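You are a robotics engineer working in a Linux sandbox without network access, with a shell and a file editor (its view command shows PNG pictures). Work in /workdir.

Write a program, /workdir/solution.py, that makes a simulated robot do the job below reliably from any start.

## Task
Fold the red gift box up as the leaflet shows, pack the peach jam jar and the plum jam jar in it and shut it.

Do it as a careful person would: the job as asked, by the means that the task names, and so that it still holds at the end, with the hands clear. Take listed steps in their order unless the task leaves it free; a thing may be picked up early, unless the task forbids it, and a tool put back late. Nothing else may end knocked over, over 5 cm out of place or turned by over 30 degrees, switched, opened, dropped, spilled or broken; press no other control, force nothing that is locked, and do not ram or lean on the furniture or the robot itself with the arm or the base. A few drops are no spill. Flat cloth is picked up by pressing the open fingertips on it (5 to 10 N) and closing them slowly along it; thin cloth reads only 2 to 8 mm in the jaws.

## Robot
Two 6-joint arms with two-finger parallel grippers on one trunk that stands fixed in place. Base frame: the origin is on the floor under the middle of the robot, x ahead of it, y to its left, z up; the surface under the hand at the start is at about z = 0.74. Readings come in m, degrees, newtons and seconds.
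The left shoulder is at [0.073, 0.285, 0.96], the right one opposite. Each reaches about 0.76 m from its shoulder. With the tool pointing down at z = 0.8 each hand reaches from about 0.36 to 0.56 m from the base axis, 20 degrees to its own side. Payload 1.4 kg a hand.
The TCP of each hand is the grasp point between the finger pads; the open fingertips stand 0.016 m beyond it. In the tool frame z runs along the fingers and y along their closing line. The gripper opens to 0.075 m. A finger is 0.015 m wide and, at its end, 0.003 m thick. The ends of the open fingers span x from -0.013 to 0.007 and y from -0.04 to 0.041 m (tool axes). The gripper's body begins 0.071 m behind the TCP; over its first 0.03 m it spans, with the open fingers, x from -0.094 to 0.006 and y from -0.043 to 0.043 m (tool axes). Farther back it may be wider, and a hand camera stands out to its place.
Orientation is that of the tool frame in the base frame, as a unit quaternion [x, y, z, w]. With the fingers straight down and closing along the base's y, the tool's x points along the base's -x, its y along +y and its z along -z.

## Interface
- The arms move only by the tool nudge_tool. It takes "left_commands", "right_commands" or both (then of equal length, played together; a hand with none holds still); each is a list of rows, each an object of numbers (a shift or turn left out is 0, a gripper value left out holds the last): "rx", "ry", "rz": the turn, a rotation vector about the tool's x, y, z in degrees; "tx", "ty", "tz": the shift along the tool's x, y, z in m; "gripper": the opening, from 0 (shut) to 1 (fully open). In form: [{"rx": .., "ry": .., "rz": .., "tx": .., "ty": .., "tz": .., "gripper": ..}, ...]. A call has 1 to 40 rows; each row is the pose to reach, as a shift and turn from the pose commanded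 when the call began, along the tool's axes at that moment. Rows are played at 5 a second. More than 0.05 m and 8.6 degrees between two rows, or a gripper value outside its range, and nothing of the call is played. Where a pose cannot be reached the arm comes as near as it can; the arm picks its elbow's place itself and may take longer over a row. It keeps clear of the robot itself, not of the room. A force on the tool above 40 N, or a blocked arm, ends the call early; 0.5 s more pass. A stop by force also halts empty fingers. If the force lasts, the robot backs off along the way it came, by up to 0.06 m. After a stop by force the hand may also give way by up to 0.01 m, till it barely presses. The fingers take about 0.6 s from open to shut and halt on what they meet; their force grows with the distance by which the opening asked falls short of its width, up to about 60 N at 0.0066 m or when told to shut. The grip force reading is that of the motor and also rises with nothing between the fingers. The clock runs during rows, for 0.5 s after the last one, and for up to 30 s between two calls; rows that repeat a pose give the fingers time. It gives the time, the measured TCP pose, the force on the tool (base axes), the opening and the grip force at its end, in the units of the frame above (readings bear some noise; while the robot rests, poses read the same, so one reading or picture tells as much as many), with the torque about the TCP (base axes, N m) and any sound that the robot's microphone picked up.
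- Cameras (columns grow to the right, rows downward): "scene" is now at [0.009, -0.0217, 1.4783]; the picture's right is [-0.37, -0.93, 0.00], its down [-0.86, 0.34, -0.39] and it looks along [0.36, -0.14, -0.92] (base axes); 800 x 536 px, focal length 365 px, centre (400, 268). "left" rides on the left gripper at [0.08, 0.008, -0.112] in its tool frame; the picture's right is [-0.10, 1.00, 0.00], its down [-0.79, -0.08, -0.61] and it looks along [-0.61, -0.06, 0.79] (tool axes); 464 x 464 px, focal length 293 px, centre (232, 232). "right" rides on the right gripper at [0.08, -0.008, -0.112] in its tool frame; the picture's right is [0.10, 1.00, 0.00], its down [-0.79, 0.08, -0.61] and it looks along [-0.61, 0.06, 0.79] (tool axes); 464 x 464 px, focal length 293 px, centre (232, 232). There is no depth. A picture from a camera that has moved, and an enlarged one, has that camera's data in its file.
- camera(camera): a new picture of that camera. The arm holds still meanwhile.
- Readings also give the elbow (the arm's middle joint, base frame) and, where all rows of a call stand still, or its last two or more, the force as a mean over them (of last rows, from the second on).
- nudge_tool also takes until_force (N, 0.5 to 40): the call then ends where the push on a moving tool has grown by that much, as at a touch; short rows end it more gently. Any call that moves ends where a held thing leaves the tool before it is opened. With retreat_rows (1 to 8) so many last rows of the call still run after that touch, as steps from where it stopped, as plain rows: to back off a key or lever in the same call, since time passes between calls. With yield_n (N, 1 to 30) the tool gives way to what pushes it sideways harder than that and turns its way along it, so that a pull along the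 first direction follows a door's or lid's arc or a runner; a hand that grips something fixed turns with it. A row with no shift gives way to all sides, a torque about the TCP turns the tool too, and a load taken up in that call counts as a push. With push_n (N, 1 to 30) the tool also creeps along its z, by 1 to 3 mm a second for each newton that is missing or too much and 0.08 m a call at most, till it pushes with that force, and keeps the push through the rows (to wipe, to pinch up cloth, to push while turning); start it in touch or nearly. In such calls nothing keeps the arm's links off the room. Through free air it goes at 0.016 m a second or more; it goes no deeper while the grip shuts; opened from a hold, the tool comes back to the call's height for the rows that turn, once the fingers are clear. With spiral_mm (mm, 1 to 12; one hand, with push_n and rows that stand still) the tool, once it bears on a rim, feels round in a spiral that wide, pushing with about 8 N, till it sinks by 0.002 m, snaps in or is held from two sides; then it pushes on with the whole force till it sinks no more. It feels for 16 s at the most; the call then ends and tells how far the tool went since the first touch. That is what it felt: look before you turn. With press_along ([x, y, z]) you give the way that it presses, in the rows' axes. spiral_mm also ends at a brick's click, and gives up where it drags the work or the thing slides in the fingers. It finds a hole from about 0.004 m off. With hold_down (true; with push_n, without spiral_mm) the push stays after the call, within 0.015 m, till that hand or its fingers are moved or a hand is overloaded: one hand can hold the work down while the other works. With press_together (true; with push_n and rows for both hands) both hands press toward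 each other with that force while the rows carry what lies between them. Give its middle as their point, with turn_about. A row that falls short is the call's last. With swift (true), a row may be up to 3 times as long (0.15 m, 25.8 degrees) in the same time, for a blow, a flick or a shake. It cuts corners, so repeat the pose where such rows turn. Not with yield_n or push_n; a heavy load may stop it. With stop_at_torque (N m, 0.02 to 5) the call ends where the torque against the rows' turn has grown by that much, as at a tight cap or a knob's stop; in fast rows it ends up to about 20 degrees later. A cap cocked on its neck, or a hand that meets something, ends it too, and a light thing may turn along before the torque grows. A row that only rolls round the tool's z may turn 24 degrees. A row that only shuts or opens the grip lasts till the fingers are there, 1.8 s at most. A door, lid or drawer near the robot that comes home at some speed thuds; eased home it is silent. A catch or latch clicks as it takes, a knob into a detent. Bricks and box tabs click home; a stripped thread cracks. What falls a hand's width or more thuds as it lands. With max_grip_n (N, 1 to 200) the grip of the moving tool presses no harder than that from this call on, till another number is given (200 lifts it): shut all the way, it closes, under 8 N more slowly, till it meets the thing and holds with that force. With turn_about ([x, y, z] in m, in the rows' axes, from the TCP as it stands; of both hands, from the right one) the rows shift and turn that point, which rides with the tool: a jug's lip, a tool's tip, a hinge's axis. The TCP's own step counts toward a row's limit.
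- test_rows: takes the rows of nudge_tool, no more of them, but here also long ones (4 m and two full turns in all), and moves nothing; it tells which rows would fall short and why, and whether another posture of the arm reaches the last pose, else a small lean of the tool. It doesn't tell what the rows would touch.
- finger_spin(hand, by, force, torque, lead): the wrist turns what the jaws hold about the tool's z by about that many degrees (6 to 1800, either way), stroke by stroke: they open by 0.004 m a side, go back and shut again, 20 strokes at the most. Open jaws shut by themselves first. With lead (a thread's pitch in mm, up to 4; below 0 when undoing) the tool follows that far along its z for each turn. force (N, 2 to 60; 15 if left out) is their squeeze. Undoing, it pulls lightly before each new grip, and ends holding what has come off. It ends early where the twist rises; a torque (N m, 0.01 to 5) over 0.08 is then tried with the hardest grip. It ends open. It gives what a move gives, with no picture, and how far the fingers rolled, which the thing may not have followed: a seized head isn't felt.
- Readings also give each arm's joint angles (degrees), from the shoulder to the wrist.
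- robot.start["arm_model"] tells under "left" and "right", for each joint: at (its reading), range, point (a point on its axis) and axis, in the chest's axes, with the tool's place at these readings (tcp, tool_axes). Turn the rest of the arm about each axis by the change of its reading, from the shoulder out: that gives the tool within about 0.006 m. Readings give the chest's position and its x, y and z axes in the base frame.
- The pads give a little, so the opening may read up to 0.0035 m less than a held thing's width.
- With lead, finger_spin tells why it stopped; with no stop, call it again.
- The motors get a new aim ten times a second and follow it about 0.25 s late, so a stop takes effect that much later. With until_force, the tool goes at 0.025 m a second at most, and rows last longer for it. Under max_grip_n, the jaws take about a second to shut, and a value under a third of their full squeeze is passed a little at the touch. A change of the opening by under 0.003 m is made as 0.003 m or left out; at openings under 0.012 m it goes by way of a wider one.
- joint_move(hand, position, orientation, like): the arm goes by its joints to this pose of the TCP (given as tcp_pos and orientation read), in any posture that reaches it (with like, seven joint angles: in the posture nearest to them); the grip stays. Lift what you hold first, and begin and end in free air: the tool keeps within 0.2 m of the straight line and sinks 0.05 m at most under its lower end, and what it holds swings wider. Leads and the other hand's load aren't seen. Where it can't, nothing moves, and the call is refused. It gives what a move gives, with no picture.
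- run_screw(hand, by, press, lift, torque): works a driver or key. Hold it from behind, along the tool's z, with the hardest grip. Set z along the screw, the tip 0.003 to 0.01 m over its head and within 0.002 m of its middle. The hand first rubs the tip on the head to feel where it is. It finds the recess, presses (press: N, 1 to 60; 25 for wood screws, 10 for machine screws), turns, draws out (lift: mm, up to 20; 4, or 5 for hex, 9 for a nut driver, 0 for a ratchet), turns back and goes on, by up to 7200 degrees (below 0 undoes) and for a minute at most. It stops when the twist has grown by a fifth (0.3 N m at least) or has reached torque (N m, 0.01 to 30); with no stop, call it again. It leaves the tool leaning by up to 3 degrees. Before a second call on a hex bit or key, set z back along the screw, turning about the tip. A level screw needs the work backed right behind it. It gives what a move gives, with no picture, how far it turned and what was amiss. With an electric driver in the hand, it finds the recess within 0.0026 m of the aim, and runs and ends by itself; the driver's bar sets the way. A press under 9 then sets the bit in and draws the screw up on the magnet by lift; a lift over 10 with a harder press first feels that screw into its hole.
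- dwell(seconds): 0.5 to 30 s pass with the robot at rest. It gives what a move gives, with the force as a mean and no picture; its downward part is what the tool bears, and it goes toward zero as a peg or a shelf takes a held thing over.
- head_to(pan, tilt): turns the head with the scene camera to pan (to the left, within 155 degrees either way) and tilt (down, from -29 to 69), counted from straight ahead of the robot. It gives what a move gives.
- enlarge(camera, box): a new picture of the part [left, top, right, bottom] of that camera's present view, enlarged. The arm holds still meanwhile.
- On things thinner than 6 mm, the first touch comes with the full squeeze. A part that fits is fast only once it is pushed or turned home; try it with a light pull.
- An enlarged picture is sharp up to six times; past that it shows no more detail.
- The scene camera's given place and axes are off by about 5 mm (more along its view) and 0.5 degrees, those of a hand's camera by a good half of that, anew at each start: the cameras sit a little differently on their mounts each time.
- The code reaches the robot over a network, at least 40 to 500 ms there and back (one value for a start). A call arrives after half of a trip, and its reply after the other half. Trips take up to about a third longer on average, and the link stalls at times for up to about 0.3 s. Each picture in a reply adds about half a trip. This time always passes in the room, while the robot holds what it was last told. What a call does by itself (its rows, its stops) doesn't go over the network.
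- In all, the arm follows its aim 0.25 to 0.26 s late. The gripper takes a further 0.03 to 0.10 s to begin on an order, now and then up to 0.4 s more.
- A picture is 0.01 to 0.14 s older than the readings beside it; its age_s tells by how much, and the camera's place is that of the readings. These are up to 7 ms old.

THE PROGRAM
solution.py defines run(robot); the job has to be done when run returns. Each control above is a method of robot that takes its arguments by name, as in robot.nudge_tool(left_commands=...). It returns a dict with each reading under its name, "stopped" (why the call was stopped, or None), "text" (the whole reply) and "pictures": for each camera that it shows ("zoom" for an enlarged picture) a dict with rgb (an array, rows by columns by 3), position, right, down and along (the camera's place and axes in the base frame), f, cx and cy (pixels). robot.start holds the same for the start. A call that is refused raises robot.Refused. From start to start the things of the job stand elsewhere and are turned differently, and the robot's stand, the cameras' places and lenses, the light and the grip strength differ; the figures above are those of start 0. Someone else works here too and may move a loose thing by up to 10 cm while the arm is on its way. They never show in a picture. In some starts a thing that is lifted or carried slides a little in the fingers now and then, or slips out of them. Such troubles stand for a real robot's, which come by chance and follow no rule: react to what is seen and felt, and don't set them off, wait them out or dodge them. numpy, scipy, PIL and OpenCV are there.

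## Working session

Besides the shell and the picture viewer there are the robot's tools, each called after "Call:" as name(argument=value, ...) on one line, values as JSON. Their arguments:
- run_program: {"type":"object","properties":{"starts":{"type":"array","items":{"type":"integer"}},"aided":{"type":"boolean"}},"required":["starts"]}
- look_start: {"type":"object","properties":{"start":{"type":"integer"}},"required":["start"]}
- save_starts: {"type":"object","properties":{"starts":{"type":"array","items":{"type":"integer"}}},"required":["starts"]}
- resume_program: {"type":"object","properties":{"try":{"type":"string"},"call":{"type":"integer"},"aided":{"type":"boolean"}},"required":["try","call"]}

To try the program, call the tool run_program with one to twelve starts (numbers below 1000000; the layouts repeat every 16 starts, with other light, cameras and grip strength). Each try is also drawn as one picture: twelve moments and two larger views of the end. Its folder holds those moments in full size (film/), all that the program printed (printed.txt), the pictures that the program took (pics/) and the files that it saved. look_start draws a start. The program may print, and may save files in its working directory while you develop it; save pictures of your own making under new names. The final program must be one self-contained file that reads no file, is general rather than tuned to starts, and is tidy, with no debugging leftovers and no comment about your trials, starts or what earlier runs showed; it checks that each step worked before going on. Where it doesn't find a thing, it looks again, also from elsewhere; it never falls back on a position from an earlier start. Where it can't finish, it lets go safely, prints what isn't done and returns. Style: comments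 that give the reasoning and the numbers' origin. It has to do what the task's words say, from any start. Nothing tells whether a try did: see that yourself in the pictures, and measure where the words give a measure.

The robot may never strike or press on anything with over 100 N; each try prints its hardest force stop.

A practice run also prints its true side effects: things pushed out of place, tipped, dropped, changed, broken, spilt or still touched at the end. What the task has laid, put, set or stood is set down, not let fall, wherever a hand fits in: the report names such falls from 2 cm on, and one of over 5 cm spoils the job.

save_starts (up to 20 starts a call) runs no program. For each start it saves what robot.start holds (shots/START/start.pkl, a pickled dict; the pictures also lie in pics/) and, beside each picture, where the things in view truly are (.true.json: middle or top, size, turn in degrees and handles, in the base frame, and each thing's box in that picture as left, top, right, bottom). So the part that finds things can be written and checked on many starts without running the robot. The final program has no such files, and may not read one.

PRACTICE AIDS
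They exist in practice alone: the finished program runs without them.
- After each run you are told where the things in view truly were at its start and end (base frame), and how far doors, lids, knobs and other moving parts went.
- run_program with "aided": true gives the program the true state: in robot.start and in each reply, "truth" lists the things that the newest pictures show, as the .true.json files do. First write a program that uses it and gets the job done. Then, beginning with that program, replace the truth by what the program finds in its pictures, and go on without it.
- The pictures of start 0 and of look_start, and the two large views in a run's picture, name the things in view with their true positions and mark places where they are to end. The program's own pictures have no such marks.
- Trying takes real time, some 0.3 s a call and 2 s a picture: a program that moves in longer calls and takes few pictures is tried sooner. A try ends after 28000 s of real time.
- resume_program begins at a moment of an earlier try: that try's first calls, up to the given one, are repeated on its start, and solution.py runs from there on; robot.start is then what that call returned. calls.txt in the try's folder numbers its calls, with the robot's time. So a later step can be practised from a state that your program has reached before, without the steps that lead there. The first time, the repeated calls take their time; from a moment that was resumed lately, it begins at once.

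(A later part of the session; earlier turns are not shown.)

```bash
cd /workdir && ls && ls dev && ls runs | tail -5 && wc -l dev/*.py
```

```text
dev
pics
runs
shots
solution.py
start0
cal.py
colfit.py
dry.py
e1.py
e10.py
e11.py
e2.py
e3.py
e4.py
e5.py
e6.py
e7.py
e8.py
e9.py
geo.py
kin.py
lib0.py
lib1.py
lib2.py
model.py
mont.py
pnp.pkl
pnp.py
rect.py
rect2.py
top.py
v.sh
025_start2
026_start2
027_start2
028_start2
029_start2
   49 dev/cal.py
   40 dev/colfit.py
    9 dev/dry.py
   17 dev/e1.py
   25 dev/e10.py
   19 dev/e11.py
   30 dev/e2.py
   24 dev/e3.py
   36 dev/e4.py
   24 dev/e5.py
   26 dev/e6.py
   24 dev/e7.py
   30 dev/e8.py
   22 dev/e9.py
   14 dev/geo.py
   28 dev/kin.py
   45 dev/lib0.py
  152 dev/lib1.py
  233 dev/lib2.py
  109 dev/model.py
   13 dev/mont.py
   28 dev/pnp.py
   15 dev/rect.py
   19 dev/rect2.py
   15 dev/top.py
 1046 total
```

```bash
cd /workdir && cat dev/lib2.py
```

```text
import numpy as np, pickle, time
from scipy.spatial.transform import Rotation as Rot
np.set_printoptions(precision=1, suppress=True, linewidth=200)
X,Y,Z=np.eye(3)
def turn(axis,deg):
    a=np.asarray(axis,float); c,s=np.cos(np.radians(deg)),np.sin(np.radians(deg))
    return c*np.eye(3)+s*np.array([[0,-a[2],a[1]],[a[2],0,-a[0]],[-a[1],a[0],0]])+(1-c)*np.outer(a,a)
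def unit(v): v=np.array(v,float); return v/np.linalg.norm(v)
def logR(R): return np.degrees(Rot.from_matrix(R).as_rotvec())
def expR(w): return Rot.from_rotvec(np.radians(w)).as_matrix()
def sind(a): return np.sin(np.radians(a))
def cosd(a): return np.cos(np.radians(a))
def frame(z,x=None,y=None):
    z=unit(z)
    if x is not None: x=unit(x-z*(z@x)); y=np.cross(z,x)
    else: y=unit(y-z*(z@y)); x=np.cross(y,z)
    return np.c_[x,y,z]
DOWN=np.diag([-1.,1,-1]); TIP=16.
SIDE={'left':-1,'right':1}
FLANGE=np.array([[0,0,1.],[0,1,0],[-1,0,0]]); WRIST_TO_TIP=np.array([44,0,166.4+TIP])
LO=np.array([-148,-88,2,-88,2,-118.]); HI=np.array([173,118,175,88,178,118.])
KP=np.array([80,80,80,10,10,10.])
def chain(hand,q):
    s=SIDE[hand]; P=[];A=[]; p=np.array([60,-300*s,960.]); R=np.eye(3)
    for a,(ax,q0,nxt) in zip(q,((s*Z,0,(20,0,0)),(Y,0,(0,0,264)),(Y,-90,(245,0,60)),(Y,0,(73.9,0,0)),(-s*Z,-90,(0,0,0)),(s*X,0,(0,0,0)))):
        P.append(p); A.append(R@ax); R=R@turn(ax,a+q0); p=p+R@nxt
    R=R@FLANGE
    return p+R@WRIST_TO_TIP,R,np.array(P),np.array(A)
def ik(hand,p,R):
    s=SIDE[hand]; W=p-R@WRIST_TO_TIP-np.array([60,-300*s,960.])
    az=np.arctan2(W[1],W[0]); c,n=np.cos(az),np.sin(az)
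    M=np.array([[c,n,0],[-n,c,0],[0,0,1]])@R@FLANGE.T
    psi=np.arcsin(np.clip(M[1,0],-1,1)); phi=np.arctan2(-M[2,0],M[0,0]); rho=np.arctan2(-M[1,2],M[1,1])
    r=np.hypot(W[0],W[1])-20-73.9*np.cos(phi); h=W[2]+73.9*np.sin(phi); d=np.hypot(r,h)
    a,b=264,np.hypot(245,60)
    if d>a+b-2: return None
    q2=np.pi/2-np.arctan2(h,r)-np.arccos(np.clip((a*a+d*d-b*b)/(2*a*d),-1,1))
    q4=np.pi-np.arccos(np.clip((a*a+b*b-d*d)/(2*a*b),-1,1))+np.arctan2(60,245)
    return np.degrees([s*az,q2,q4,phi-q2-q4+np.pi/2,np.pi/2-s*psi,s*rho])
def margin(hand,p,R):
    q=ik(hand,p,R)
    return -99 if q is None else min((q-LO).min(),(HI-q).min())
def weight_torque(p,R,P,A):
    com=np.array([(P[1]+P[2])/2,(P[2]+P[3])/2,(P[3]+P[4])/2,P[4],P[4]+R[:,2]*60]); m=np.array([1.2,.9,.4,.35,.7])
    return np.array([np.cross((m[max(j-1,0):,None]*(com[max(j-1,0):]-P[j])).sum(0),-9.81*Z)@A[j] for j in range(6)])/1000
HAND=np.array([(0,0,-8,8),(-12,0,-28,20),(-25,0,-52,34),(-69,24,-84,30),(-69,-24,-84,30),(-19,24,-84,30),(-19,-24,-84,30),(-44,0,-115,34),(-44,0,-145,38),(10,0,-128,12),(45,0,-132,12),(90,0,-135,24)])
def balls(hand,w):
    p,R,P,A=chain(hand,ik(hand,w.p,w.R)); f=np.linspace(0,1,6)[:,None]
    c=np.vstack([p+HAND[:,:3]@R.T,P[4],P[3]+(P[2]-P[3])*f,P[2]+(P[1]-P[2])*f[1:],P[4]+np.cross(P[4]-P[3],A[3])*.96])
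    return c,np.r_[HAND[:,3],52,52,48,45,45,55,65,55,45,45,45,45,38]
def clearance(l,r):
    (a,ra),(b,rb)=balls('left',l),balls('right',r)
    return (np.linalg.norm(a[:,None]-b,axis=2)-ra[:,None]-rb).min()
FLEX=np.array([.05,.05,.12,.7,.3,0])
CAL={2:{'right':[-.8,-.35,-.2,1.1,-.29,2.1],'left':[.54,-.6,-.1,-.3,2.03,2.33]},13:{'right':[-.33,-.2,-.7,.75,.75,.58],'left':[.3,-2.3,2,-3.63,-.33,-1.53]}}
LOG=open('log.txt','w')
def log(*a): print(*a,file=LOG); LOG.flush()
REC=[]; DRY=False
class Pose:
    def __init__(s,p,R,g=0,F=(0,0,0),at=(0,0,0)): s.p,s.R,s.g,s.F,s.at=np.array(p,float),R,g,np.array(F,float),np.array(at,float)
    def but(s,dp=0,g=None,F=None): return Pose(s.p+dp,s.R,s.g if g is None else g,s.F if F is None else F,s.at)
    def towards(s,o,f): return Pose(s.p+(o.p-s.p)*f,s.R@expR(logR(s.R.T@o.R)*f),s.g+(o.g-s.g)*f,s.F+(o.F-s.F)*f,s.at+(o.at-s.at)*f)
class Arm:
    def __init__(s,st,name,cal):
        s.name=name; s.dq=np.array(cal); s.read(st); s.sync(); s.aim.g=s.width
    def error(s,q,F=np.zeros(3),at=np.zeros(3)):
        p,R,P,A=chain(s.name,q); push=(np.cross(A,p+R@at-P)@F)/1000
        return s.dq+FLEX*(weight_torque(p,R,P,A)-push),push
    def read(s,st):
        n=s.name; R=Rot.from_quat(st[n+'_orientation']).as_matrix(); p=np.array(st[n+'_tcp_pos'])*1000+R[:,2]*TIP
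        s.raw=(p,R); s.q=ik(n,p,R); s.F=np.array(st[n+'_wrist_force']); s.M=np.array(st[n+'_wrist_torque']); s.width=st[n+'_grip_width']*1000
        s.p,s.R=chain(n,s.q+s.error(s.q,*((s.aim.F,s.aim.at) if hasattr(s,'aim') else ()))[0])[:2]
    def sync(s):
        s.cmd=s.raw; s.aim=Pose(s.p,s.R,s.aim.g if hasattr(s,'aim') else 0)
    def command(s,w):
        q=ik(s.name,w.p,w.R)
        if q is None: raise RuntimeError(f'out of reach {s.name} {w.p}')
        e,push=s.error(q,w.F,w.at); q=q-e+np.degrees(push/KP)
        return chain(s.name,q)[:2]
    def rows(s,wps,step,deg):
        out=[]; a=s.aim; c=s.cmd
        for w in wps:
            c1=s.command(w); n=int(max(1,np.ceil(np.linalg.norm(c1[0]-c[0])/step),np.ceil(np.linalg.norm(logR(c[1].T@c1[1]))/deg)))
            for i in range(1,n+1): m=a.towards(w,i/n); out.append((m,s.command(m)))
            a,c=w,c1
        return out
    def enc(s,rows):
        o=[]; p0,R0=s.cmd
        for w,(p,R) in rows:
            t=R0.T@(p-R[:,2]*TIP-p0+R0[:,2]*TIP)/1000; r=logR(R0.T@R)
            o.append(dict(zip(('tx','ty','tz','rx','ry','rz','gripper'),map(float,(*t,*r,np.clip(w.g/75,0,1))))))
        return o
    def swing(s,w,frm=None):
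        a=frm or s.aim; q0=ik(s.name,a.p,a.R); q1=ik(s.name,w.p,w.R); n=int(np.abs(q1-q0).max()/4)+1
        return [Pose(*chain(s.name,q0+(q1-q0)*i/n)[:2],w.g) for i in range(1,n+1)]
PARK={'left':Pose([270,470,955],turn(Z,20)@DOWN),'right':Pose([270,-470,955],turn(Z,-20)@DOWN)}
SHORT={'right front ear':'fearR','left front ear':'fearL','right back ear':'bearR','left back ear':'bearL','front wall':'front','back wall':'back','lid':'lid','tuck flap':'tuck','tuck':'tuck',
  'right outer wall':'outerR','left outer wall':'outerL','right wall top':'topR','left wall top':'topL','right inner wall':'innerR','left inner wall':'innerL','right lid wing':'wingR','left lid wing':'wingL'}
class Bot:
    def __init__(s,robot,start=2):
        s.r=robot; s.a={n:Arm(robot.start,n,CAL[start][n]) for n in ('left','right')}; s.last=robot.start; s.T={}; s.ang={}; s.up(robot.start)
        s.scene=robot.start['pictures'].get('scene')
    def up(s,r):
        s.fresh=set()
        for t in r.get('truth',[]):
            k=t['name'].replace('red gift box ',''); s.T[k]=t
            if 'now' in t: k=SHORT.get(k,k); s.ang[k]=t['now']; s.fresh.add(k)
    def box(s):
        b=s.T['red gift box']; h=s.T.get('back wall'); s.Rb=turn(Z,b['yaw']); s.cb=np.array(b['centre'])*1000; s.cb[2]=740
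        s.U,s.V=s.Rb[:,0],s.Rb[:,1]; s.cb[:2]+=0
    def B(s,u,v,z): return s.cb+s.Rb@np.array([u,v,z])
    def move(s,step=20,deg=6,left=None,right=None,**kw):
        R={n:s.a[n].rows(w,step,deg) for n,w in (('left',left),('right',right)) if w}
        N=max(len(v) for v in R.values())
        for n in R:
            k=min(R[n],key=lambda x:margin(n,*x[1]))
            if margin(n,*k[1])<(5 if DRY else 1): log('MARGIN',n,ik(n,*k[1]),s.Rb.T@(k[0].p-s.cb))
        gap=min(clearance(*[R[n][min(i,len(R[n])-1)][0] if n in R else s.a[n].aim for n in ('left','right')]) for i in range(N))
        cg=[clearance(*[Pose(*(R[n][min(i,len(R[n])-1)][1] if n in R else s.a[n].cmd)) for n in ('left','right')]) for i in range(N)]
        if min(gap,min(cg))<30: log('CLEARANCE',round(gap),'cmd',round(min(cg)),'row',np.argmin(cg)+1,N)
        if gap<-10 and not DRY: raise RuntimeError('arms would meet')
        if DRY:
            for n in R: a=s.a[n]; a.aim,a.cmd=R[n][-1]; a.p,a.R=a.aim.p.copy(),a.aim.R
            return s.last
        for n in R: R[n]+=[R[n][-1]]*(N-len(R[n]))
        for i in range(0,N,40):
            r=s.r.nudge_tool(**{n+'_commands':s.a[n].enc(v[i:i+40]) for n,v in R.items()},**kw)
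            s.last=r; s.up(r)
            for n,v in R.items(): s.a[n].aim,s.a[n].cmd=v[i:i+40][-1]
            for n,a in s.a.items(): a.read(r)
            for n in R: a=s.a[n]; REC.append((n,ik(n,*a.cmd),a.q,a.F,a.M,a.aim.F))
            extra=[l for l in r['text'].split('\n') if not l.startswith(('left_','right_','chest','head','t:','left joints','right joints','stops so far'))]
            if extra: log('  TEXT',extra)
            if 'out of reach' in r['text']: raise RuntimeError('fell short')
            if r['stopped']:
                if 'until_force' not in kw: raise RuntimeError('stopped')
                for n in R: s.a[n].sync()
                break
        return r
    def go(s,n,w,**k): return s.move(**{n:w},**k)
    def angles(s): return ' '.join(f'{k}={s.ang[k]:.0f}' for k in sorted(s.fresh) if abs(s.ang[k])>.6)
    def show(s,n,tag=''):
        if DRY: return log(tag,n,ik(n,*s.a[n].cmd))
        a=s.a[n]; b=s.T['red gift box']; L=s.Rb.T
        log(tag,n[0],'t%.0f'%s.last['t'],'tip',L@(a.p-s.cb),'err',L@(a.p-a.aim.p),'F',L@a.F,'w%.0f'%a.width,'|',s.angles(),'| box',(L@(np.array(b['centre'])*1000-s.cb))[:2].round(0),b['yaw'],b['tilt'])
    def look(s,cam='scene'):
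        r=s.r.camera(camera=cam); s.up(r)
        if cam=='scene': s.scene=r['pictures']['scene']
        return r['pictures'][cam]
    def zoom(s,P,half):
        c=s.scene; d=np.array(P)/1000-c['position']; z=d@c['along']
        x=d@c['right']/z*c['f']+c['cx']; y=d@c['down']/z*c['f']+c['cy']; h=half/1000/z*c['f']
        r=s.r.enlarge(camera='scene',box=[int(max(0,x-h*1.49)),int(max(0,y-h)),int(min(800,x+h*1.49)),int(min(536,y+h))]); s.up(r)
        return r['pictures']['zoom']
    def park(s,*names):
        names=names or ('left','right')
        s.move(**{n:s.a[n].swing(PARK[n]) for n in names},step=45,deg=8)
    def resync(s,n):
        a=s.a[n]; p,R=a.cmd
        if DRY: return
        q=ik(n,p,R); r=s.r.joint_move(hand=n,position=((p-R[:,2]*TIP)/1000).tolist(),orientation=Rot.from_matrix(R).as_quat().tolist(),like=[*q[:2],0,*q[2:]])
        s.last=r; a.read(r); log('resync',n,a.p-a.aim.p,r['t'])
    def begin(s):
        s.park(); s.resync('left'); s.resync('right'); s.r.head_to(pan=0,tilt=60); s.look(); s.box()
    def reach(s,n,w,high=80):
        a=s.a[n]; up=a.aim.but(Z*max(0,740+high-a.aim.p[2]),F=(0,0,0)); top=w.but(Z*max(0,740+high-w.p[2]))
        s.go(n,[up,top,w],step=40,deg=8)
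    def touch(s,n,w,F=1.5):
        """w: pose with the tip on the surface"""
        a=s.a[n]; s.go(n,[w.but(Z*5)],step=5); s.go(n,[w.but(-Z*2,F=-Z*F)],step=2); s.show(n,'touch')
        return a.p[2]
    def hold(s,n,u,v,R,F=10,g=0):
        w=Pose(s.B(u,v,3),R,g); s.reach(n,w.but(Z*15)); z=s.touch(n,w); w.p=s.a[n].p.copy()
        s.go(n,[w.but(F=-Z*F)],step=6); s.show(n,'hold')
def lift(b,n,H,o,r,x,th0=0,top=45,comp=5,tilt=(0,0),name=None,brace=0,pad=False):
    """edge lift; H hinge point (mid card), o outward, r flap length"""
    ax=np.cross(o,Z); R0=x; a=b.a[n]; m='left' if n=='right' else 'right'; h=b.a[m].aim
    def at(th,d=0,F=(0,0),low=0):
        e=o*cosd(th)+Z*sind(th); nrm=np.cross(ax,e); R=turn(ax,-np.interp(th,(th0,top),tilt))@R0; back=R[:,1]*np.sign(R[:,1]@o)
        return Pose(H+e*(r+d)-nrm*1.5+back*(-37.5 if pad else 3)-R[:,0]*5.5*np.clip(-R0[2,0]*5,-1,1)+np.cross(back,ax)*low,R,75*pad,F[0]*-e+F[1]*nrm)
    def both(ws,k=1,**kw):
        p=a.aim; W=[]
        for w in ws:
            W+=[p.towards(w,(i+1)/k) for i in range(k)]; p=w
        b.move(**{n:W,m:[h.but(F=h.F-o*(w.F@o)*brace) for w in W] if brace else None},step=45,deg=8)
    if th0<3:
        b.reach(n,at(0,6).but(Z*15),60); b.touch(n,at(0,6)); H=H+Z*(a.p[2]-at(0,6).p[2])
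        both([at(0,0,(2,-2)),at(0,0,(comp,-2)),at(0,0,(comp,0))],4); low=0
    else:
        low=min(8,r*sind(th0)-1.5); b.reach(n,at(th0,10,low=low).but(Z*15),60)
        b.go(n,[at(th0,10,low=low)],step=6); both([at(th0,0,(1,0),low),at(th0,0,(comp,0),low)],4)
    b.show(n,'pressed')
    W=[at(th,0,(comp,min(.5,(th-th0)/15)),low) for th in np.arange(th0+3,top+1,3)]
    if name and not DRY:
        for w in W:
            both([w]); th=b.ang[name]
            if np.linalg.norm(a.p-w.p)>22 and th<5: raise RuntimeError('slipped')
            e=o*cosd(th)+Z*sind(th); d=a.p-at(th,0,low=low).p
            log('    th',th,'along %.1f up %.1f'%(d@e,d@np.cross(ax,e)),'Fc %.1f Fs %.1f'%(a.F@e,-a.F@np.cross(ax,e)))
    else: both(W)
    b.show(n,'carried')
    both([at(top,20)],3); b.show(n,'off')
def drag(b,goal,yaw,N=4,half=85,step=8):
    c=b.cb.copy(); goal=np.array([*goal,740.]); d=yaw-b.T['red gift box']['yaw']
    def at(n,f,F=0,z=0):
        s=SIDE[n]; arm=turn(Z,d*(f-.5))@(-Y*s*half); p=c+(goal-c)*f+arm+Z*(3+z)
        v=goal-c+np.cross(Z,arm)*np.radians(d)
        return Pose(p,turn(X,20*s)@DOWN,0,F*(-Z+.35*unit(v)))
    for n in SIDE: b.reach(n,at(n,0,0,15))
    b.move(**{n:[at(n,0,0,5)] for n in SIDE}); b.move(**{n:[at(n,0,0,0).but(F=-Z*N)] for n in SIDE},step=3)
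    b.move(**{n:[at(n,f,N) for f in np.linspace(0,1,8)] for n in SIDE},step=step)
    for n in SIDE: b.show(n,'dragging')
    b.move(**{n:[at(n,1,0).but(F=-Z*N),at(n,1,0,0)] for n in SIDE},step=step)
    for n in SIDE: b.show(n,'dragged')
    b.move(**{n:[at(n,1,0,80)] for n in SIDE})
def span(b,n,H,o,r,R0,top=30,N=19,grip=12,d=2.5,th0=0):
    """one-hand lift. H hinge (z=1.5), o outward, R0 upright with y along +-o"""
    ax=np.cross(o,Z); a=b.a[n]; sy=np.sign(R0[:,1]@o); A=H-o*(d+3)+Z*1.5
    def at(t,F,g,share,w,z=0):
        R=turn(ax,t)@R0
        return Pose(A+R[:,1]*sy*(w/2+3)+Z*z,R,g,-Z*F,(0,-sy*(w/2+3)*share,0))
    t0=-2.2 if th0<3 else 0; w=r*cosd(th0)+d
    b.reach(n,at(t0,0,75,0,75,15+r*sind(th0)),70); b.go(n,[at(t0,0,75,0,75,4),at(t0,2,75,0,75,-1)],step=3)
    b.go(n,[at(t0,N,75,.5,75)],step=5); b.show(n,'pressed')
    b.go(n,[at(t0,N,0,.6,w)]*5,max_grip_n=grip); b.show(n,'gripped %.1f'%(0 if DRY else b.last[n+'_grip_force']))
    for k,t in enumerate(np.arange(0,top+1,5)):
        b.go(n,[at(t,N,0,1,w if DRY else a.width)],deg=2,max_grip_n=grip+k*2.5); b.show(n,'t %d %.1f'%(t,0 if DRY else b.last[n+'_grip_force']))
        if not DRY and a.width<w-12: break
    b.go(n,[a.aim.but(g=75)]*3,max_grip_n=200); b.go(n,[a.aim.but(F=(0,0,0)),a.aim.but(-a.aim.R[:,2]*40,F=(0,0,0))],step=8); b.show(n,'off')
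def feasible(b,n,W):
    if min(margin(n,w.p,w.R) for w in W)<6: return False
    if DRY: return True
    return 'every row' in b.r.test_rows(**{n+'_commands':b.a[n].enc([(w,b.a[n].command(w)) for w in W])})['text']
```

```bash
cd /workdir && cat dev/e10.py dev/dry.py dev/top.py
```

```text
def run(robot):
    b=Bot(robot); b.begin(); U,V=b.U,b.V
    n,m,s='right','left',1
    b.hold(m,20*s,46,turn(V,-32*s)@frame(-Z,x=-V),16)
    b.look(); b.box(); H=b.B(20*s,-56.5,1.5); th0=b.ang['front'] if not DRY else 10
    def at(th,al,F=0,gap=0,deep=11,C=0):
        e=-V*cosd(th)+Z*sind(th); nrm=np.cross(-U,e); al=np.interp(th,(100,170),(al,0)); R=turn(U,al)@turn(V,lean*s)@frame(-Z,x=U*s)
        f=V*sind(al)-Z*cosd(al); fn=V*cosd(al)+Z*sind(al); E=H+e*68-nrm*1.5
        p=E+f*deep-fn*(4+gap) if al<90-th else E-e*deep-nrm*(gap+3*abs(nrm@fn))
        p[2]=max(p[2],741+5.5*abs(R[2,0])+3*abs(R[2,1]))
        return Pose(p,R,0,nrm*F-e*C)
    for al,lean in ((32,36),(29,30),(26,25),(20,25)):
        if feasible(b,n,[at(th0,al,0,16,4).but(Z*50),at(th0,al,0,16,4),at(40,al,2),at(70,al,2)]): break
    log('alpha',al,lean)
    w=at(th0,al,0,14,4); b.reach(n,w.but(Z*25),70); b.go(n,[w],step=5); b.show(n,'down')
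    b.go(n,[at(th0,al,0,0,7)],step=3); b.show(n,'under')
    for a0,a1 in ((th0+3,35),(35,60),(60,90)):
        b.go(n,[at(th,al,2+th/50,C=max(0,3-th/20)) for th in np.arange(a0,a1+1,3)]); b.show(n,f'{a1}')
    for th in range(100,171,10):
        if not DRY and b.ang['front']<60: return
        b.go(n,[at(th-5,al,5),at(th,al,5)]); b.show(n,f'arc {th}')
        if th in(120,150,170): b.zoom(b.B(0,-50,20),130)
    for F in (8,12): b.go(n,[at(170,al,F)]); b.show(n,f'F {F}')
    b.go(n,[at(th,al) for th in range(160,59,-8)]); b.show(n,'back')
    b.go(n,[b.a[n].aim.but(Z*60)]); b.look(); b.show(n,'rest')
import sys,pickle,json,os,collections,numpy as np
src=open('/workdir/solution.py').read(); os.chdir('/tmp'); G={}; exec(compile(src,'solution.py','exec'),G); G['DRY']=True
st=pickle.load(open('/workdir/shots/2/start.pkl','rb')); st['truth']=json.load(open('/workdir/shots/2/pics/000_scene.true.json'))['things']
if len(sys.argv)>1:
    x,y,a=map(float,sys.argv[1:4]); st['truth'][0].update(centre=[x/1000,y/1000,.741],yaw=a)
class R:
    start=st
    def __getattr__(s,k): return lambda **kw: dict(st,truth=[],pictures=collections.defaultdict(lambda:st['pictures']['scene']))
G['run'](R()); print(open('/tmp/log.txt').read())
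import pickle, numpy as np, cv2
tiles=[]
S=330
for s in range(16):
    c=pickle.load(open(f'shots/{s}/start.pkl','rb'))['pictures']['scene']
    y,x=np.meshgrid(np.arange(.75*S,-.75*S,-1)/S, np.arange(.95*S,0.05*S,-1)/S)
    P=np.stack([x,y,0*x+.74],-1)-c['position']
    z=P@c['along']; mx=(P@c['right'])/z*c['f']+c['cx']; my=(P@c['down'])/z*c['f']+c['cy']
    im=cv2.remap(np.ascontiguousarray(c['rgb'][...,::-1]),mx.astype('f4'),my.astype('f4'),cv2.INTER_LINEAR)
    for X in np.arange(.1,.95,.1):
        r=int((.95-X)*S); im[r,::4]=(255,255,0); cv2.putText(im,f'{X:.1f}',(0,r),0,.4,(0,255,255))
    for Y in np.arange(-.6,.61,.2): im[::4,int((.75-Y)*S)]=(255,255,0)
    cv2.putText(im,str(s),(30,20),0,.7,(0,0,255),2)
    tiles.append(im)
cv2.imwrite('pics/m.png',np.vstack([np.hstack(tiles[i*4:i*4+4]) for i in range(4)]))
```

```bash
cd /workdir && python3 dev/top.py && cat dev/model.py dev/cal.py dev/pnp.py dev/mont.py dev/v.sh
```

```text
import numpy as np, cv2
from scipy.spatial.transform import Rotation as Rot
X,Y,Z=np.eye(3)
def turn(axis,deg): return Rot.from_rotvec(np.radians(deg)*np.asarray(axis,float)).as_matrix()
CARD=3.0
def mirrored(half): return half+[(-u,v) for u,v in half[::-1]]
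def panel_table():
    ear=[(90,59.5),(138,59.5),(142,63.5),(142,106.5),(117.3,120.7),(90,122.3)]
    P=[('floor',None,(0,0),X,mirrored([(93.3,-56.5),(93.3,56.5)])),
       ('front','floor',(0,-56.5),-X,mirrored([(90,-56.5),(90,-124.4),(11,-124.4),(9.3,-119),(5.5,-115),(0.1,-113.3)])),
       ('back','floor',(0,56.5),X,mirrored([(90,56.5),(90,124.6)])),
       ('lid','back',(0,124.6),X,mirrored([(82.3,124.6),(82.3,234.3)])),
       ('tuck','lid',(0,234.3),X,mirrored([(77.2,234.3),(77.2,275),(75.9,282.4),(70.8,290),(63.9,294.8),(55.8,296.5)]))]
    for s,t in ((1,'R'),(-1,'L')):
        m=lambda pts,k=1:[(s*u,k*v) for u,v in pts]
        P+=[('fear'+t,'front',(90*s,0),-s*Y,m(ear,-1)),('bear'+t,'back',(90*s,0),-s*Y,m(ear)),
            ('outer'+t,'floor',(93.3*s,0),-s*Y,m([(93.3,-58.3),(161.3,-58.3),(161.3,58.3),(93.3,58.3)])),
            ('top'+t,'outer'+t,(161.3*s,0),-s*Y,m([(161.3,-54),(168.1,-53.7),(168.1,53.7),(161.3,54)])),
            ('inner'+t,'top'+t,(168.1*s,0),-s*Y,m([(168.1,-53.7),(233.6,-50.6),(233.6,50.6),(168.1,53.7)])),
            ('wing'+t,'lid',(82*s,0),-s*Y,m([(82,127.2),(91,128.3),(100,131.5),(108.5,136.8),(121,147),(131.5,160),(140.6,173.2),(140.6,207.2),(82,228)]))]
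    return P
PANELS=panel_table(); NAMES=[p[0] for p in PANELS]; IDX={n:i for i,n in enumerate(NAMES)}; NP=len(PANELS)
PARENT=[IDX.get(p[1]) for p in PANELS]
HINGE=np.array([(*p[2],CARD/2) for p in PANELS]); AXIS=np.array([p[3] for p in PANELS])
CARRIES=np.eye(NP,dtype=bool)
for i in range(1,NP): CARRIES[:,i]|=CARRIES[:,PARENT[i]]
SLOTS=[[(s*84.2,k*18),(s*88.6,k*18),(s*88.6,k*41),(s*84.2,k*41)] for s in (1,-1) for k in (1,-1)]
MAP0=np.array([250,140]); MAPS=2
def panel_map():
    M=np.full((450*MAPS,500*MAPS),255,np.uint8)
    for i,p in enumerate(PANELS): cv2.fillPoly(M,[np.round((np.array(p[4])+MAP0)*MAPS*8).astype(np.int32)],i,shift=3)
    return M
MAP=panel_map()
def which_panel(uv):
    ij=np.clip(np.round((uv+MAP0)*MAPS),0,[MAP.shape[1]-1,MAP.shape[0]-1]).astype(int)
    return MAP[ij[...,1],ij[...,0]]
def edge_samples(step=4):
    S=[]
    for i,poly,hole in [(i,p[4],False) for i,p in enumerate(PANELS)]+[(0,s,True) for s in SLOTS]:
        poly=np.array(poly,float); nxt=np.roll(poly,-1,0)
        ccw=np.sign(np.sum(poly[:,0]*nxt[:,1]-poly[:,1]*nxt[:,0]))*(-1 if hole else 1)
        for a,b in zip(poly,nxt):
            L=np.linalg.norm(b-a)
            if L<4: continue
            t=(b-a)/L; n=ccw*np.array([t[1],-t[0]]); k=max(1,int(L/step))
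            for f in (np.arange(k)+.5)/k:
                q=a+(b-a)*f; other=which_panel(q+n*.8)
                joined=not hole and other!=255 and other!=i and (PARENT[other]==i or PARENT[i]==other)
                S.append((i,*q,*t,*n,max(i,other) if joined else 0))
    S=np.array(S); z=np.zeros(len(S))
    return S[:,0].astype(int),np.c_[S[:,1:3],z+CARD/2],np.c_[S[:,3:5],z],np.c_[S[:,5:7],z],S[:,7].astype(int)
E_PANEL,E_POINT,E_ALONG,E_OUT,E_FOLD=edge_samples()
def frames(pose,ang):
    """pose=(x,y,yaw); returns R,t taking flat blank coordinates to the base frame"""
    R=np.zeros((NP,3,3)); t=np.zeros((NP,3)); R[0]=turn(Z,pose[2]); t[0]=(pose[0],pose[1],pose[3] if len(pose)>3 else 740)
    r=Rot.from_rotvec(AXIS*np.radians(ang)[:,None]).as_matrix()
    for i in range(1,NP):
        j=PARENT[i]; R[i]=R[j]@r[i]; t[i]=t[j]+R[j]@(HINGE[i]-r[i]@HINGE[i])
    return R,t
def hits(R,t,eye,P):
    """for each panel and each ray eye->P: fraction of the ray at which it is hit, inf if not"""
    e=np.einsum('kji,kj->ki',R,eye-t); d=np.einsum('kji,nj->kni',R,P-eye)
    face=np.where(e[:,2]>CARD/2,CARD,0)
    with np.errstate(all='ignore'): f=(face-e[:,2])[:,None]/d[...,2]
    f=np.nan_to_num(f,nan=-1,posinf=-1,neginf=-1)
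    uv=e[:,None,:2]+f[...,None]*d[...,:2]
    return np.where((which_panel(uv)==np.arange(NP)[:,None])&(f>0),f,np.inf)
class View:
    def __init__(s,pic):
        s.rgb=np.ascontiguousarray(pic['rgb']); s.f,s.c=pic['f'],np.array([pic['cx'],pic['cy']])-.5
        s.eye=np.array(pic['position'])*1000; s.R=Rot.from_matrix(np.c_[pic['right'],pic['down'],pic['along']]).as_matrix()
        g=cv2.GaussianBlur(s.rgb.astype('f4'),(0,0),.6)
        s.red=(g[...,0]-g[...,1])/(g[...,0]+g[...,1]+12); s.h,s.w=s.red.shape; s.g=g
    def project(s,P):
        q=(P-s.eye)@s.R; z=np.maximum(q[...,2:],1e-3)
        return q[...,:2]/z*s.f+s.c,q[...,2]
    def ray(s,px): return np.concatenate([(px-s.c)/s.f,np.ones(px.shape[:-1]+(1,))],-1)@s.R.T
    def sample(s,img,px): return cv2.remap(img,px[...,0].astype('f4'),px[...,1].astype('f4'),cv2.INTER_LINEAR,borderMode=cv2.BORDER_REPLICATE)
def visible_edges(v,R,t):
    Rn=R[E_PANEL]; mid=np.einsum('nij,nj->ni',Rn,E_POINT)+t[E_PANEL]; nrm=Rn[:,:,2]
    out=np.einsum('nij,nj->ni',Rn,E_OUT); along=np.einsum('nij,nj->ni',Rn,E_ALONG)
    to=v.eye-mid; to/=np.linalg.norm(to,axis=1)[:,None]; facing=(to*nrm).sum(1)
    P=mid+nrm*np.sign(facing)[:,None]*CARD/2
    px,z=v.project(P); d=v.project(P+along)[0]-px; n=np.c_[d[:,1],-d[:,0]]/np.maximum(np.linalg.norm(d,axis=1),1e-9)[:,None]
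    n*=np.sign(((v.project(P+out)[0]-px)*n).sum(1))[:,None]
    ok=(z>40)&(px>3).all(1)&(px[:,0]<v.w-4)&(px[:,1]<v.h-4)&(np.abs(facing)>.12)
    i=np.flatnonzero(ok)
    ok[i]=hits(R,t,v.eye,(P-out*1.)[i]).min(0)>1-2/z[i]
    i=np.flatnonzero(ok)
    bare=np.isinf(hits(R,t,v.eye,v.eye+v.ray(px[i]+n[i]*3)*z[i,None]).min(0))
    strip=((to*out).sum(1)*CARD*v.f/z>1.5)&(E_FOLD==0)
    ok[i]=bare|strip[i]
    return np.flatnonzero(ok),P[ok],px[ok],n[ok],z[ok]
def find_edges(v,px,n,reach):
    k=np.arange(-reach-2,reach+3); line=px[:,None]+n[:,None]*k[:,None]
    p=v.sample(v.red,line); drop=p[:,:-2]-p[:,2:]
    good=(drop[:,1:-1]>=drop[:,:-2])&(drop[:,1:-1]>drop[:,2:])&(drop[:,1:-1]>.07)&(p[:,:-4]>.27)
    out=v.sample(v.g,line)[:,4:]; 
    cost=np.where(good,np.abs(k[2:-2]),np.inf); j=cost.argmin(1); r=np.arange(len(j))
    a,b,c=drop[r,j],drop[r,j+1],drop[r,j+2]
    return k[j+2]+np.clip(.5*(a-c)/np.minimum(a-2*b+c,-1e-6),-.5,.5),np.isfinite(cost[r,j])
def gradient(v,P,px,n,z):
    """px of edge motion along n per mm of point motion"""
    return (np.c_[n*v.f,-((px-v.c)*n).sum(1)]/z[:,None])@v.R.T
def draw(v,R,t,scale=1):
    im=cv2.resize(v.rgb,None,fx=scale,fy=scale,interpolation=cv2.INTER_CUBIC); i,P,px,n,z=visible_edges(v,R,t)
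    d,ok=find_edges(v,px,n,3)
    for p,o in zip(px,ok): cv2.circle(im,tuple(np.round(((p+.5)*scale-.5)*16).astype(int).tolist()),16,(0,255,0) if o else (0,120,255),-1,shift=4)
    return im[...,::-1]
import sys,pickle; sys.path.insert(0,'dev')
import numpy as np
from scipy.spatial.transform import Rotation as Rot
np.set_printoptions(precision=2,suppress=True,linewidth=200)
SIDE={'left':-1,'right':1}
R0=np.array([[0,0,1.],[0,1,0],[-1,0,0]])
X,Y,Z=np.eye(3)
def T(a,d): return Rot.from_rotvec(np.radians(d)*a).as_matrix()
def chain(hand,q):
    """joint points, axes (for +q), tcp, R  (mm)"""
    s=SIDE[hand]; P=[];A=[]
    p=np.array([60,-300*s,960.]); R=np.eye(3)
    for ax,off,q0,nxt in ((s*Z,0,0,(20,0,0)),(Y,0,0,(0,0,264)),(Y,0,-90,(245,0,60)),(Y,0,0,(73.9,0,0)),(-s*Z,0,-90,(0,0,0)),(s*X,0,0,(0,0,0))):
        P.append(p); A.append(R@ax); R=R@T(ax,q[len(P)-1]+q0); p=p+R@np.array(nxt,float)
    R=R@R0
    return np.array(P),np.array(A),p+R@[44,0,166.4],R
def grav(P,A,tcp,R):
    com=[P[1],(P[1]+P[2])/2,(P[2]+P[3])/2,(P[3]+P[4])/2,P[4],P[4]+R@[0,0,60]]; m=[0,1.2,.9,.4,.35,.7]
    return np.array([sum(np.cross(com[k]-P[j],[0,0,-9.81*m[k]])@A[j] for k in range(j,6))/1000 for j in range(6)])
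if __name__=='__main__':
  D=pickle.load(open('dev/pnp.pkl','rb'))
  for st in D:
    for hand in ('right','left'):
        rows=[]
        for h,rd,pic,eye,Rc,H,piv,a,b,s in D[st]:
            if h!=hand: continue
            q=np.array(rd[h+'_joint angles'])[[0,1,3,4,5,6]]; P,A,tcp,R=chain(h,q)
            e0=np.array(pic['position'])*1000; Rc0=Rot.from_matrix(np.c_[pic['right'],pic['down'],pic['along']]).as_matrix()
            w=Rot.from_matrix(Rc@Rc0.T).as_rotvec(); d=eye-(piv+Rot.from_rotvec(w).apply(e0-piv))
            Jq=np.r_[np.cross(A,piv-P).T,A.T]*np.pi/180
            Jm=np.c_[np.r_[R,np.zeros((3,3))],np.r_[np.cross(R.T,piv-e0).T,R]*np.pi/180]
            g=grav(P,A,tcp,R)
            rows.append((np.r_[d,w],Jq,Jm,g,H,a/b,s,q,np.linalg.norm(tcp-np.array(rd[h+'_tcp_pos'])*1000)))
        for name in ('offs','offs+flex','offs+lash','all','all+gain'):
            good=np.array([r[5]>.6 for r in rows]); 
            for it in range(3):
                Hs=0;gs=0;JJ=[]
                for k,(y,Jq,Jm,g,H,fr,s,q,_) in enumerate(rows):
                    J=[Jq,Jm,np.r_[np.eye(3),np.zeros((3,3))],np.r_[np.cross(Z,[0,0,0.]),Z][:,None]*np.pi/180]; pr=[1.5]*6+[2]*3+[.3]*3+[.5,.5,.2,.4]
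                    if 'flex' in name or 'all' in name: J.append(Jq*g); pr+=[1,.2,.2,1,1,1]
                    if 'lash' in name or 'all' in name: J.append(Jq*np.tanh(g/.05)); pr+=[.4]*6
                    if 'gain' in name: J+=[Jq*np.sin(np.radians(q)),Jq*np.cos(np.radians(q))]; pr+=[.5]*12
                    J=np.hstack(J); JJ.append(J)
                    W=np.linalg.inv(np.linalg.inv(H)*4+np.diag([.5]*3+[.002]*3)**2)*good[k]
                    Hs=Hs+J.T@W@J; gs=gs+J.T@W@y
                x=np.linalg.solve(Hs+np.diag(1/np.array(pr)**2),gs)
                res=np.array([r[0]-J@x for r,J in zip(rows,JJ)]); res[:,3:]*=57.3
                good=(np.linalg.norm(res[:,:3],axis=1)<4)&np.array([r[5]>.5 for r in rows])
            print(st,hand,name,good.sum(),'rms',np.sqrt((res[good]**2).mean(0)),'dq',x[:6],'mount',x[6:12],'box',x[12:16],x[16:])
import sys,pickle; sys.path.insert(0,'dev')
from model import *
np.set_printoptions(precision=1,suppress=True,linewidth=200)
def pnp(v,R,t,hand):
    eye0,R0=v.eye.copy(),v.R.copy(); x=np.zeros(6); pr=np.diag(1/np.array([8,8,8,.08,.08,.08])**2)
    piv=eye0+R0[:,2]*150
    for reach in (25,25,18,12,8,5,3,3,3):
        i,P,px,n,z=visible_edges(v,R,t)
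        d,ok=find_edges(v,px,n,reach)
        if hand:
            o=v.sample(v.g,(px+n*(d+5)[:,None])[:,None])[:,0]; ok&=~((o[:,0]<1.15*o[:,2]+5)&(o[:,0]<120))
            ok&=px[:,1]<320
        g=gradient(v,P,px,n,z); J=-np.c_[g,np.cross(P-piv,g)]
        sg=max(.7,reach/4); w=ok/(1+(d/sg)**2)/sg**2
        H=J.T@(J*w[:,None])+pr; x=x+np.linalg.solve(H,J.T@(w*d)-pr@x)
        Q=Rot.from_rotvec(x[3:]).as_matrix(); v.R=Q@R0; v.eye=piv+Q@(eye0-piv)+x[:3]
    return x,ok.sum(),len(ok),np.median(d[ok]),np.std(d[ok]),H,piv
if __name__=='__main__':
  out={}
  for st in (2,13,10):
    D,T=pickle.load(open(f'runs/009_start{st}/data.pkl','rb')); b=T['red gift box']
    R,t=frames((b['centre'][0]*1000,b['centre'][1]*1000,b['yaw']),np.zeros(NP)); ims=[]; out[st]=[]
    for d in D:
        v=View(d[1]); hand=d[0] in('left','right'); x,a,bb,m,s,H,piv=pnp(v,R,t,hand)
        if st==2 and (not hand or d[0]=='right'): print(d[0],x[:3],np.degrees(x[3:]),a,bb,round(m,2),round(s,2),np.sqrt(np.diag(np.linalg.inv(H)))[:3], d[2][d[0]+'_joint angles'] if hand else '')
        if hand: ims.append(draw(v,R,t)); out[st].append((d[0],d[2],d[1],v.eye,v.R,H,piv,a,bb,s))
    if st==2: cv2.imwrite('pics/m.png',np.vstack([np.hstack(ims[i*4:i*4+4]) for i in range(2)]))
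  pickle.dump(out,open('dev/pnp.pkl','wb'))
import sys, glob
from PIL import Image, ImageDraw
def mont(files,out,cols=2,w=800):
    ims=[Image.open(f).convert('RGB') for f in files]
    h=max(int(i.height*w/i.width) for i in ims)
    rows=(len(ims)+cols-1)//cols
    M=Image.new('RGB',(cols*w,rows*h))
    for k,(i,f) in enumerate(zip(ims,files)):
        i=i.resize((w,int(i.height*w/i.width)),Image.LANCZOS); ImageDraw.Draw(i).text((3,3),f.split('/')[-1],fill=(255,255,0))
        M.paste(i,((k%cols)*w,(k//cols)*h))
    M.save(out)
if __name__=='__main__':
    mont(sys.argv[3:],'pics/m.png',int(sys.argv[1]),int(sys.argv[2]))
#!/bin/bash
# usage: v.sh cols width : log + montage of the newest run
d=$(ls -d runs/* | sort | tail -1); echo $d; cut -c1-220 $d/log.txt; tail -5 $d/printed.txt
python3 dev/mont.py ${1:-4} ${2:-400} $(ls $d/pics/*.png | grep -v '/000_' | grep -v scene)
```

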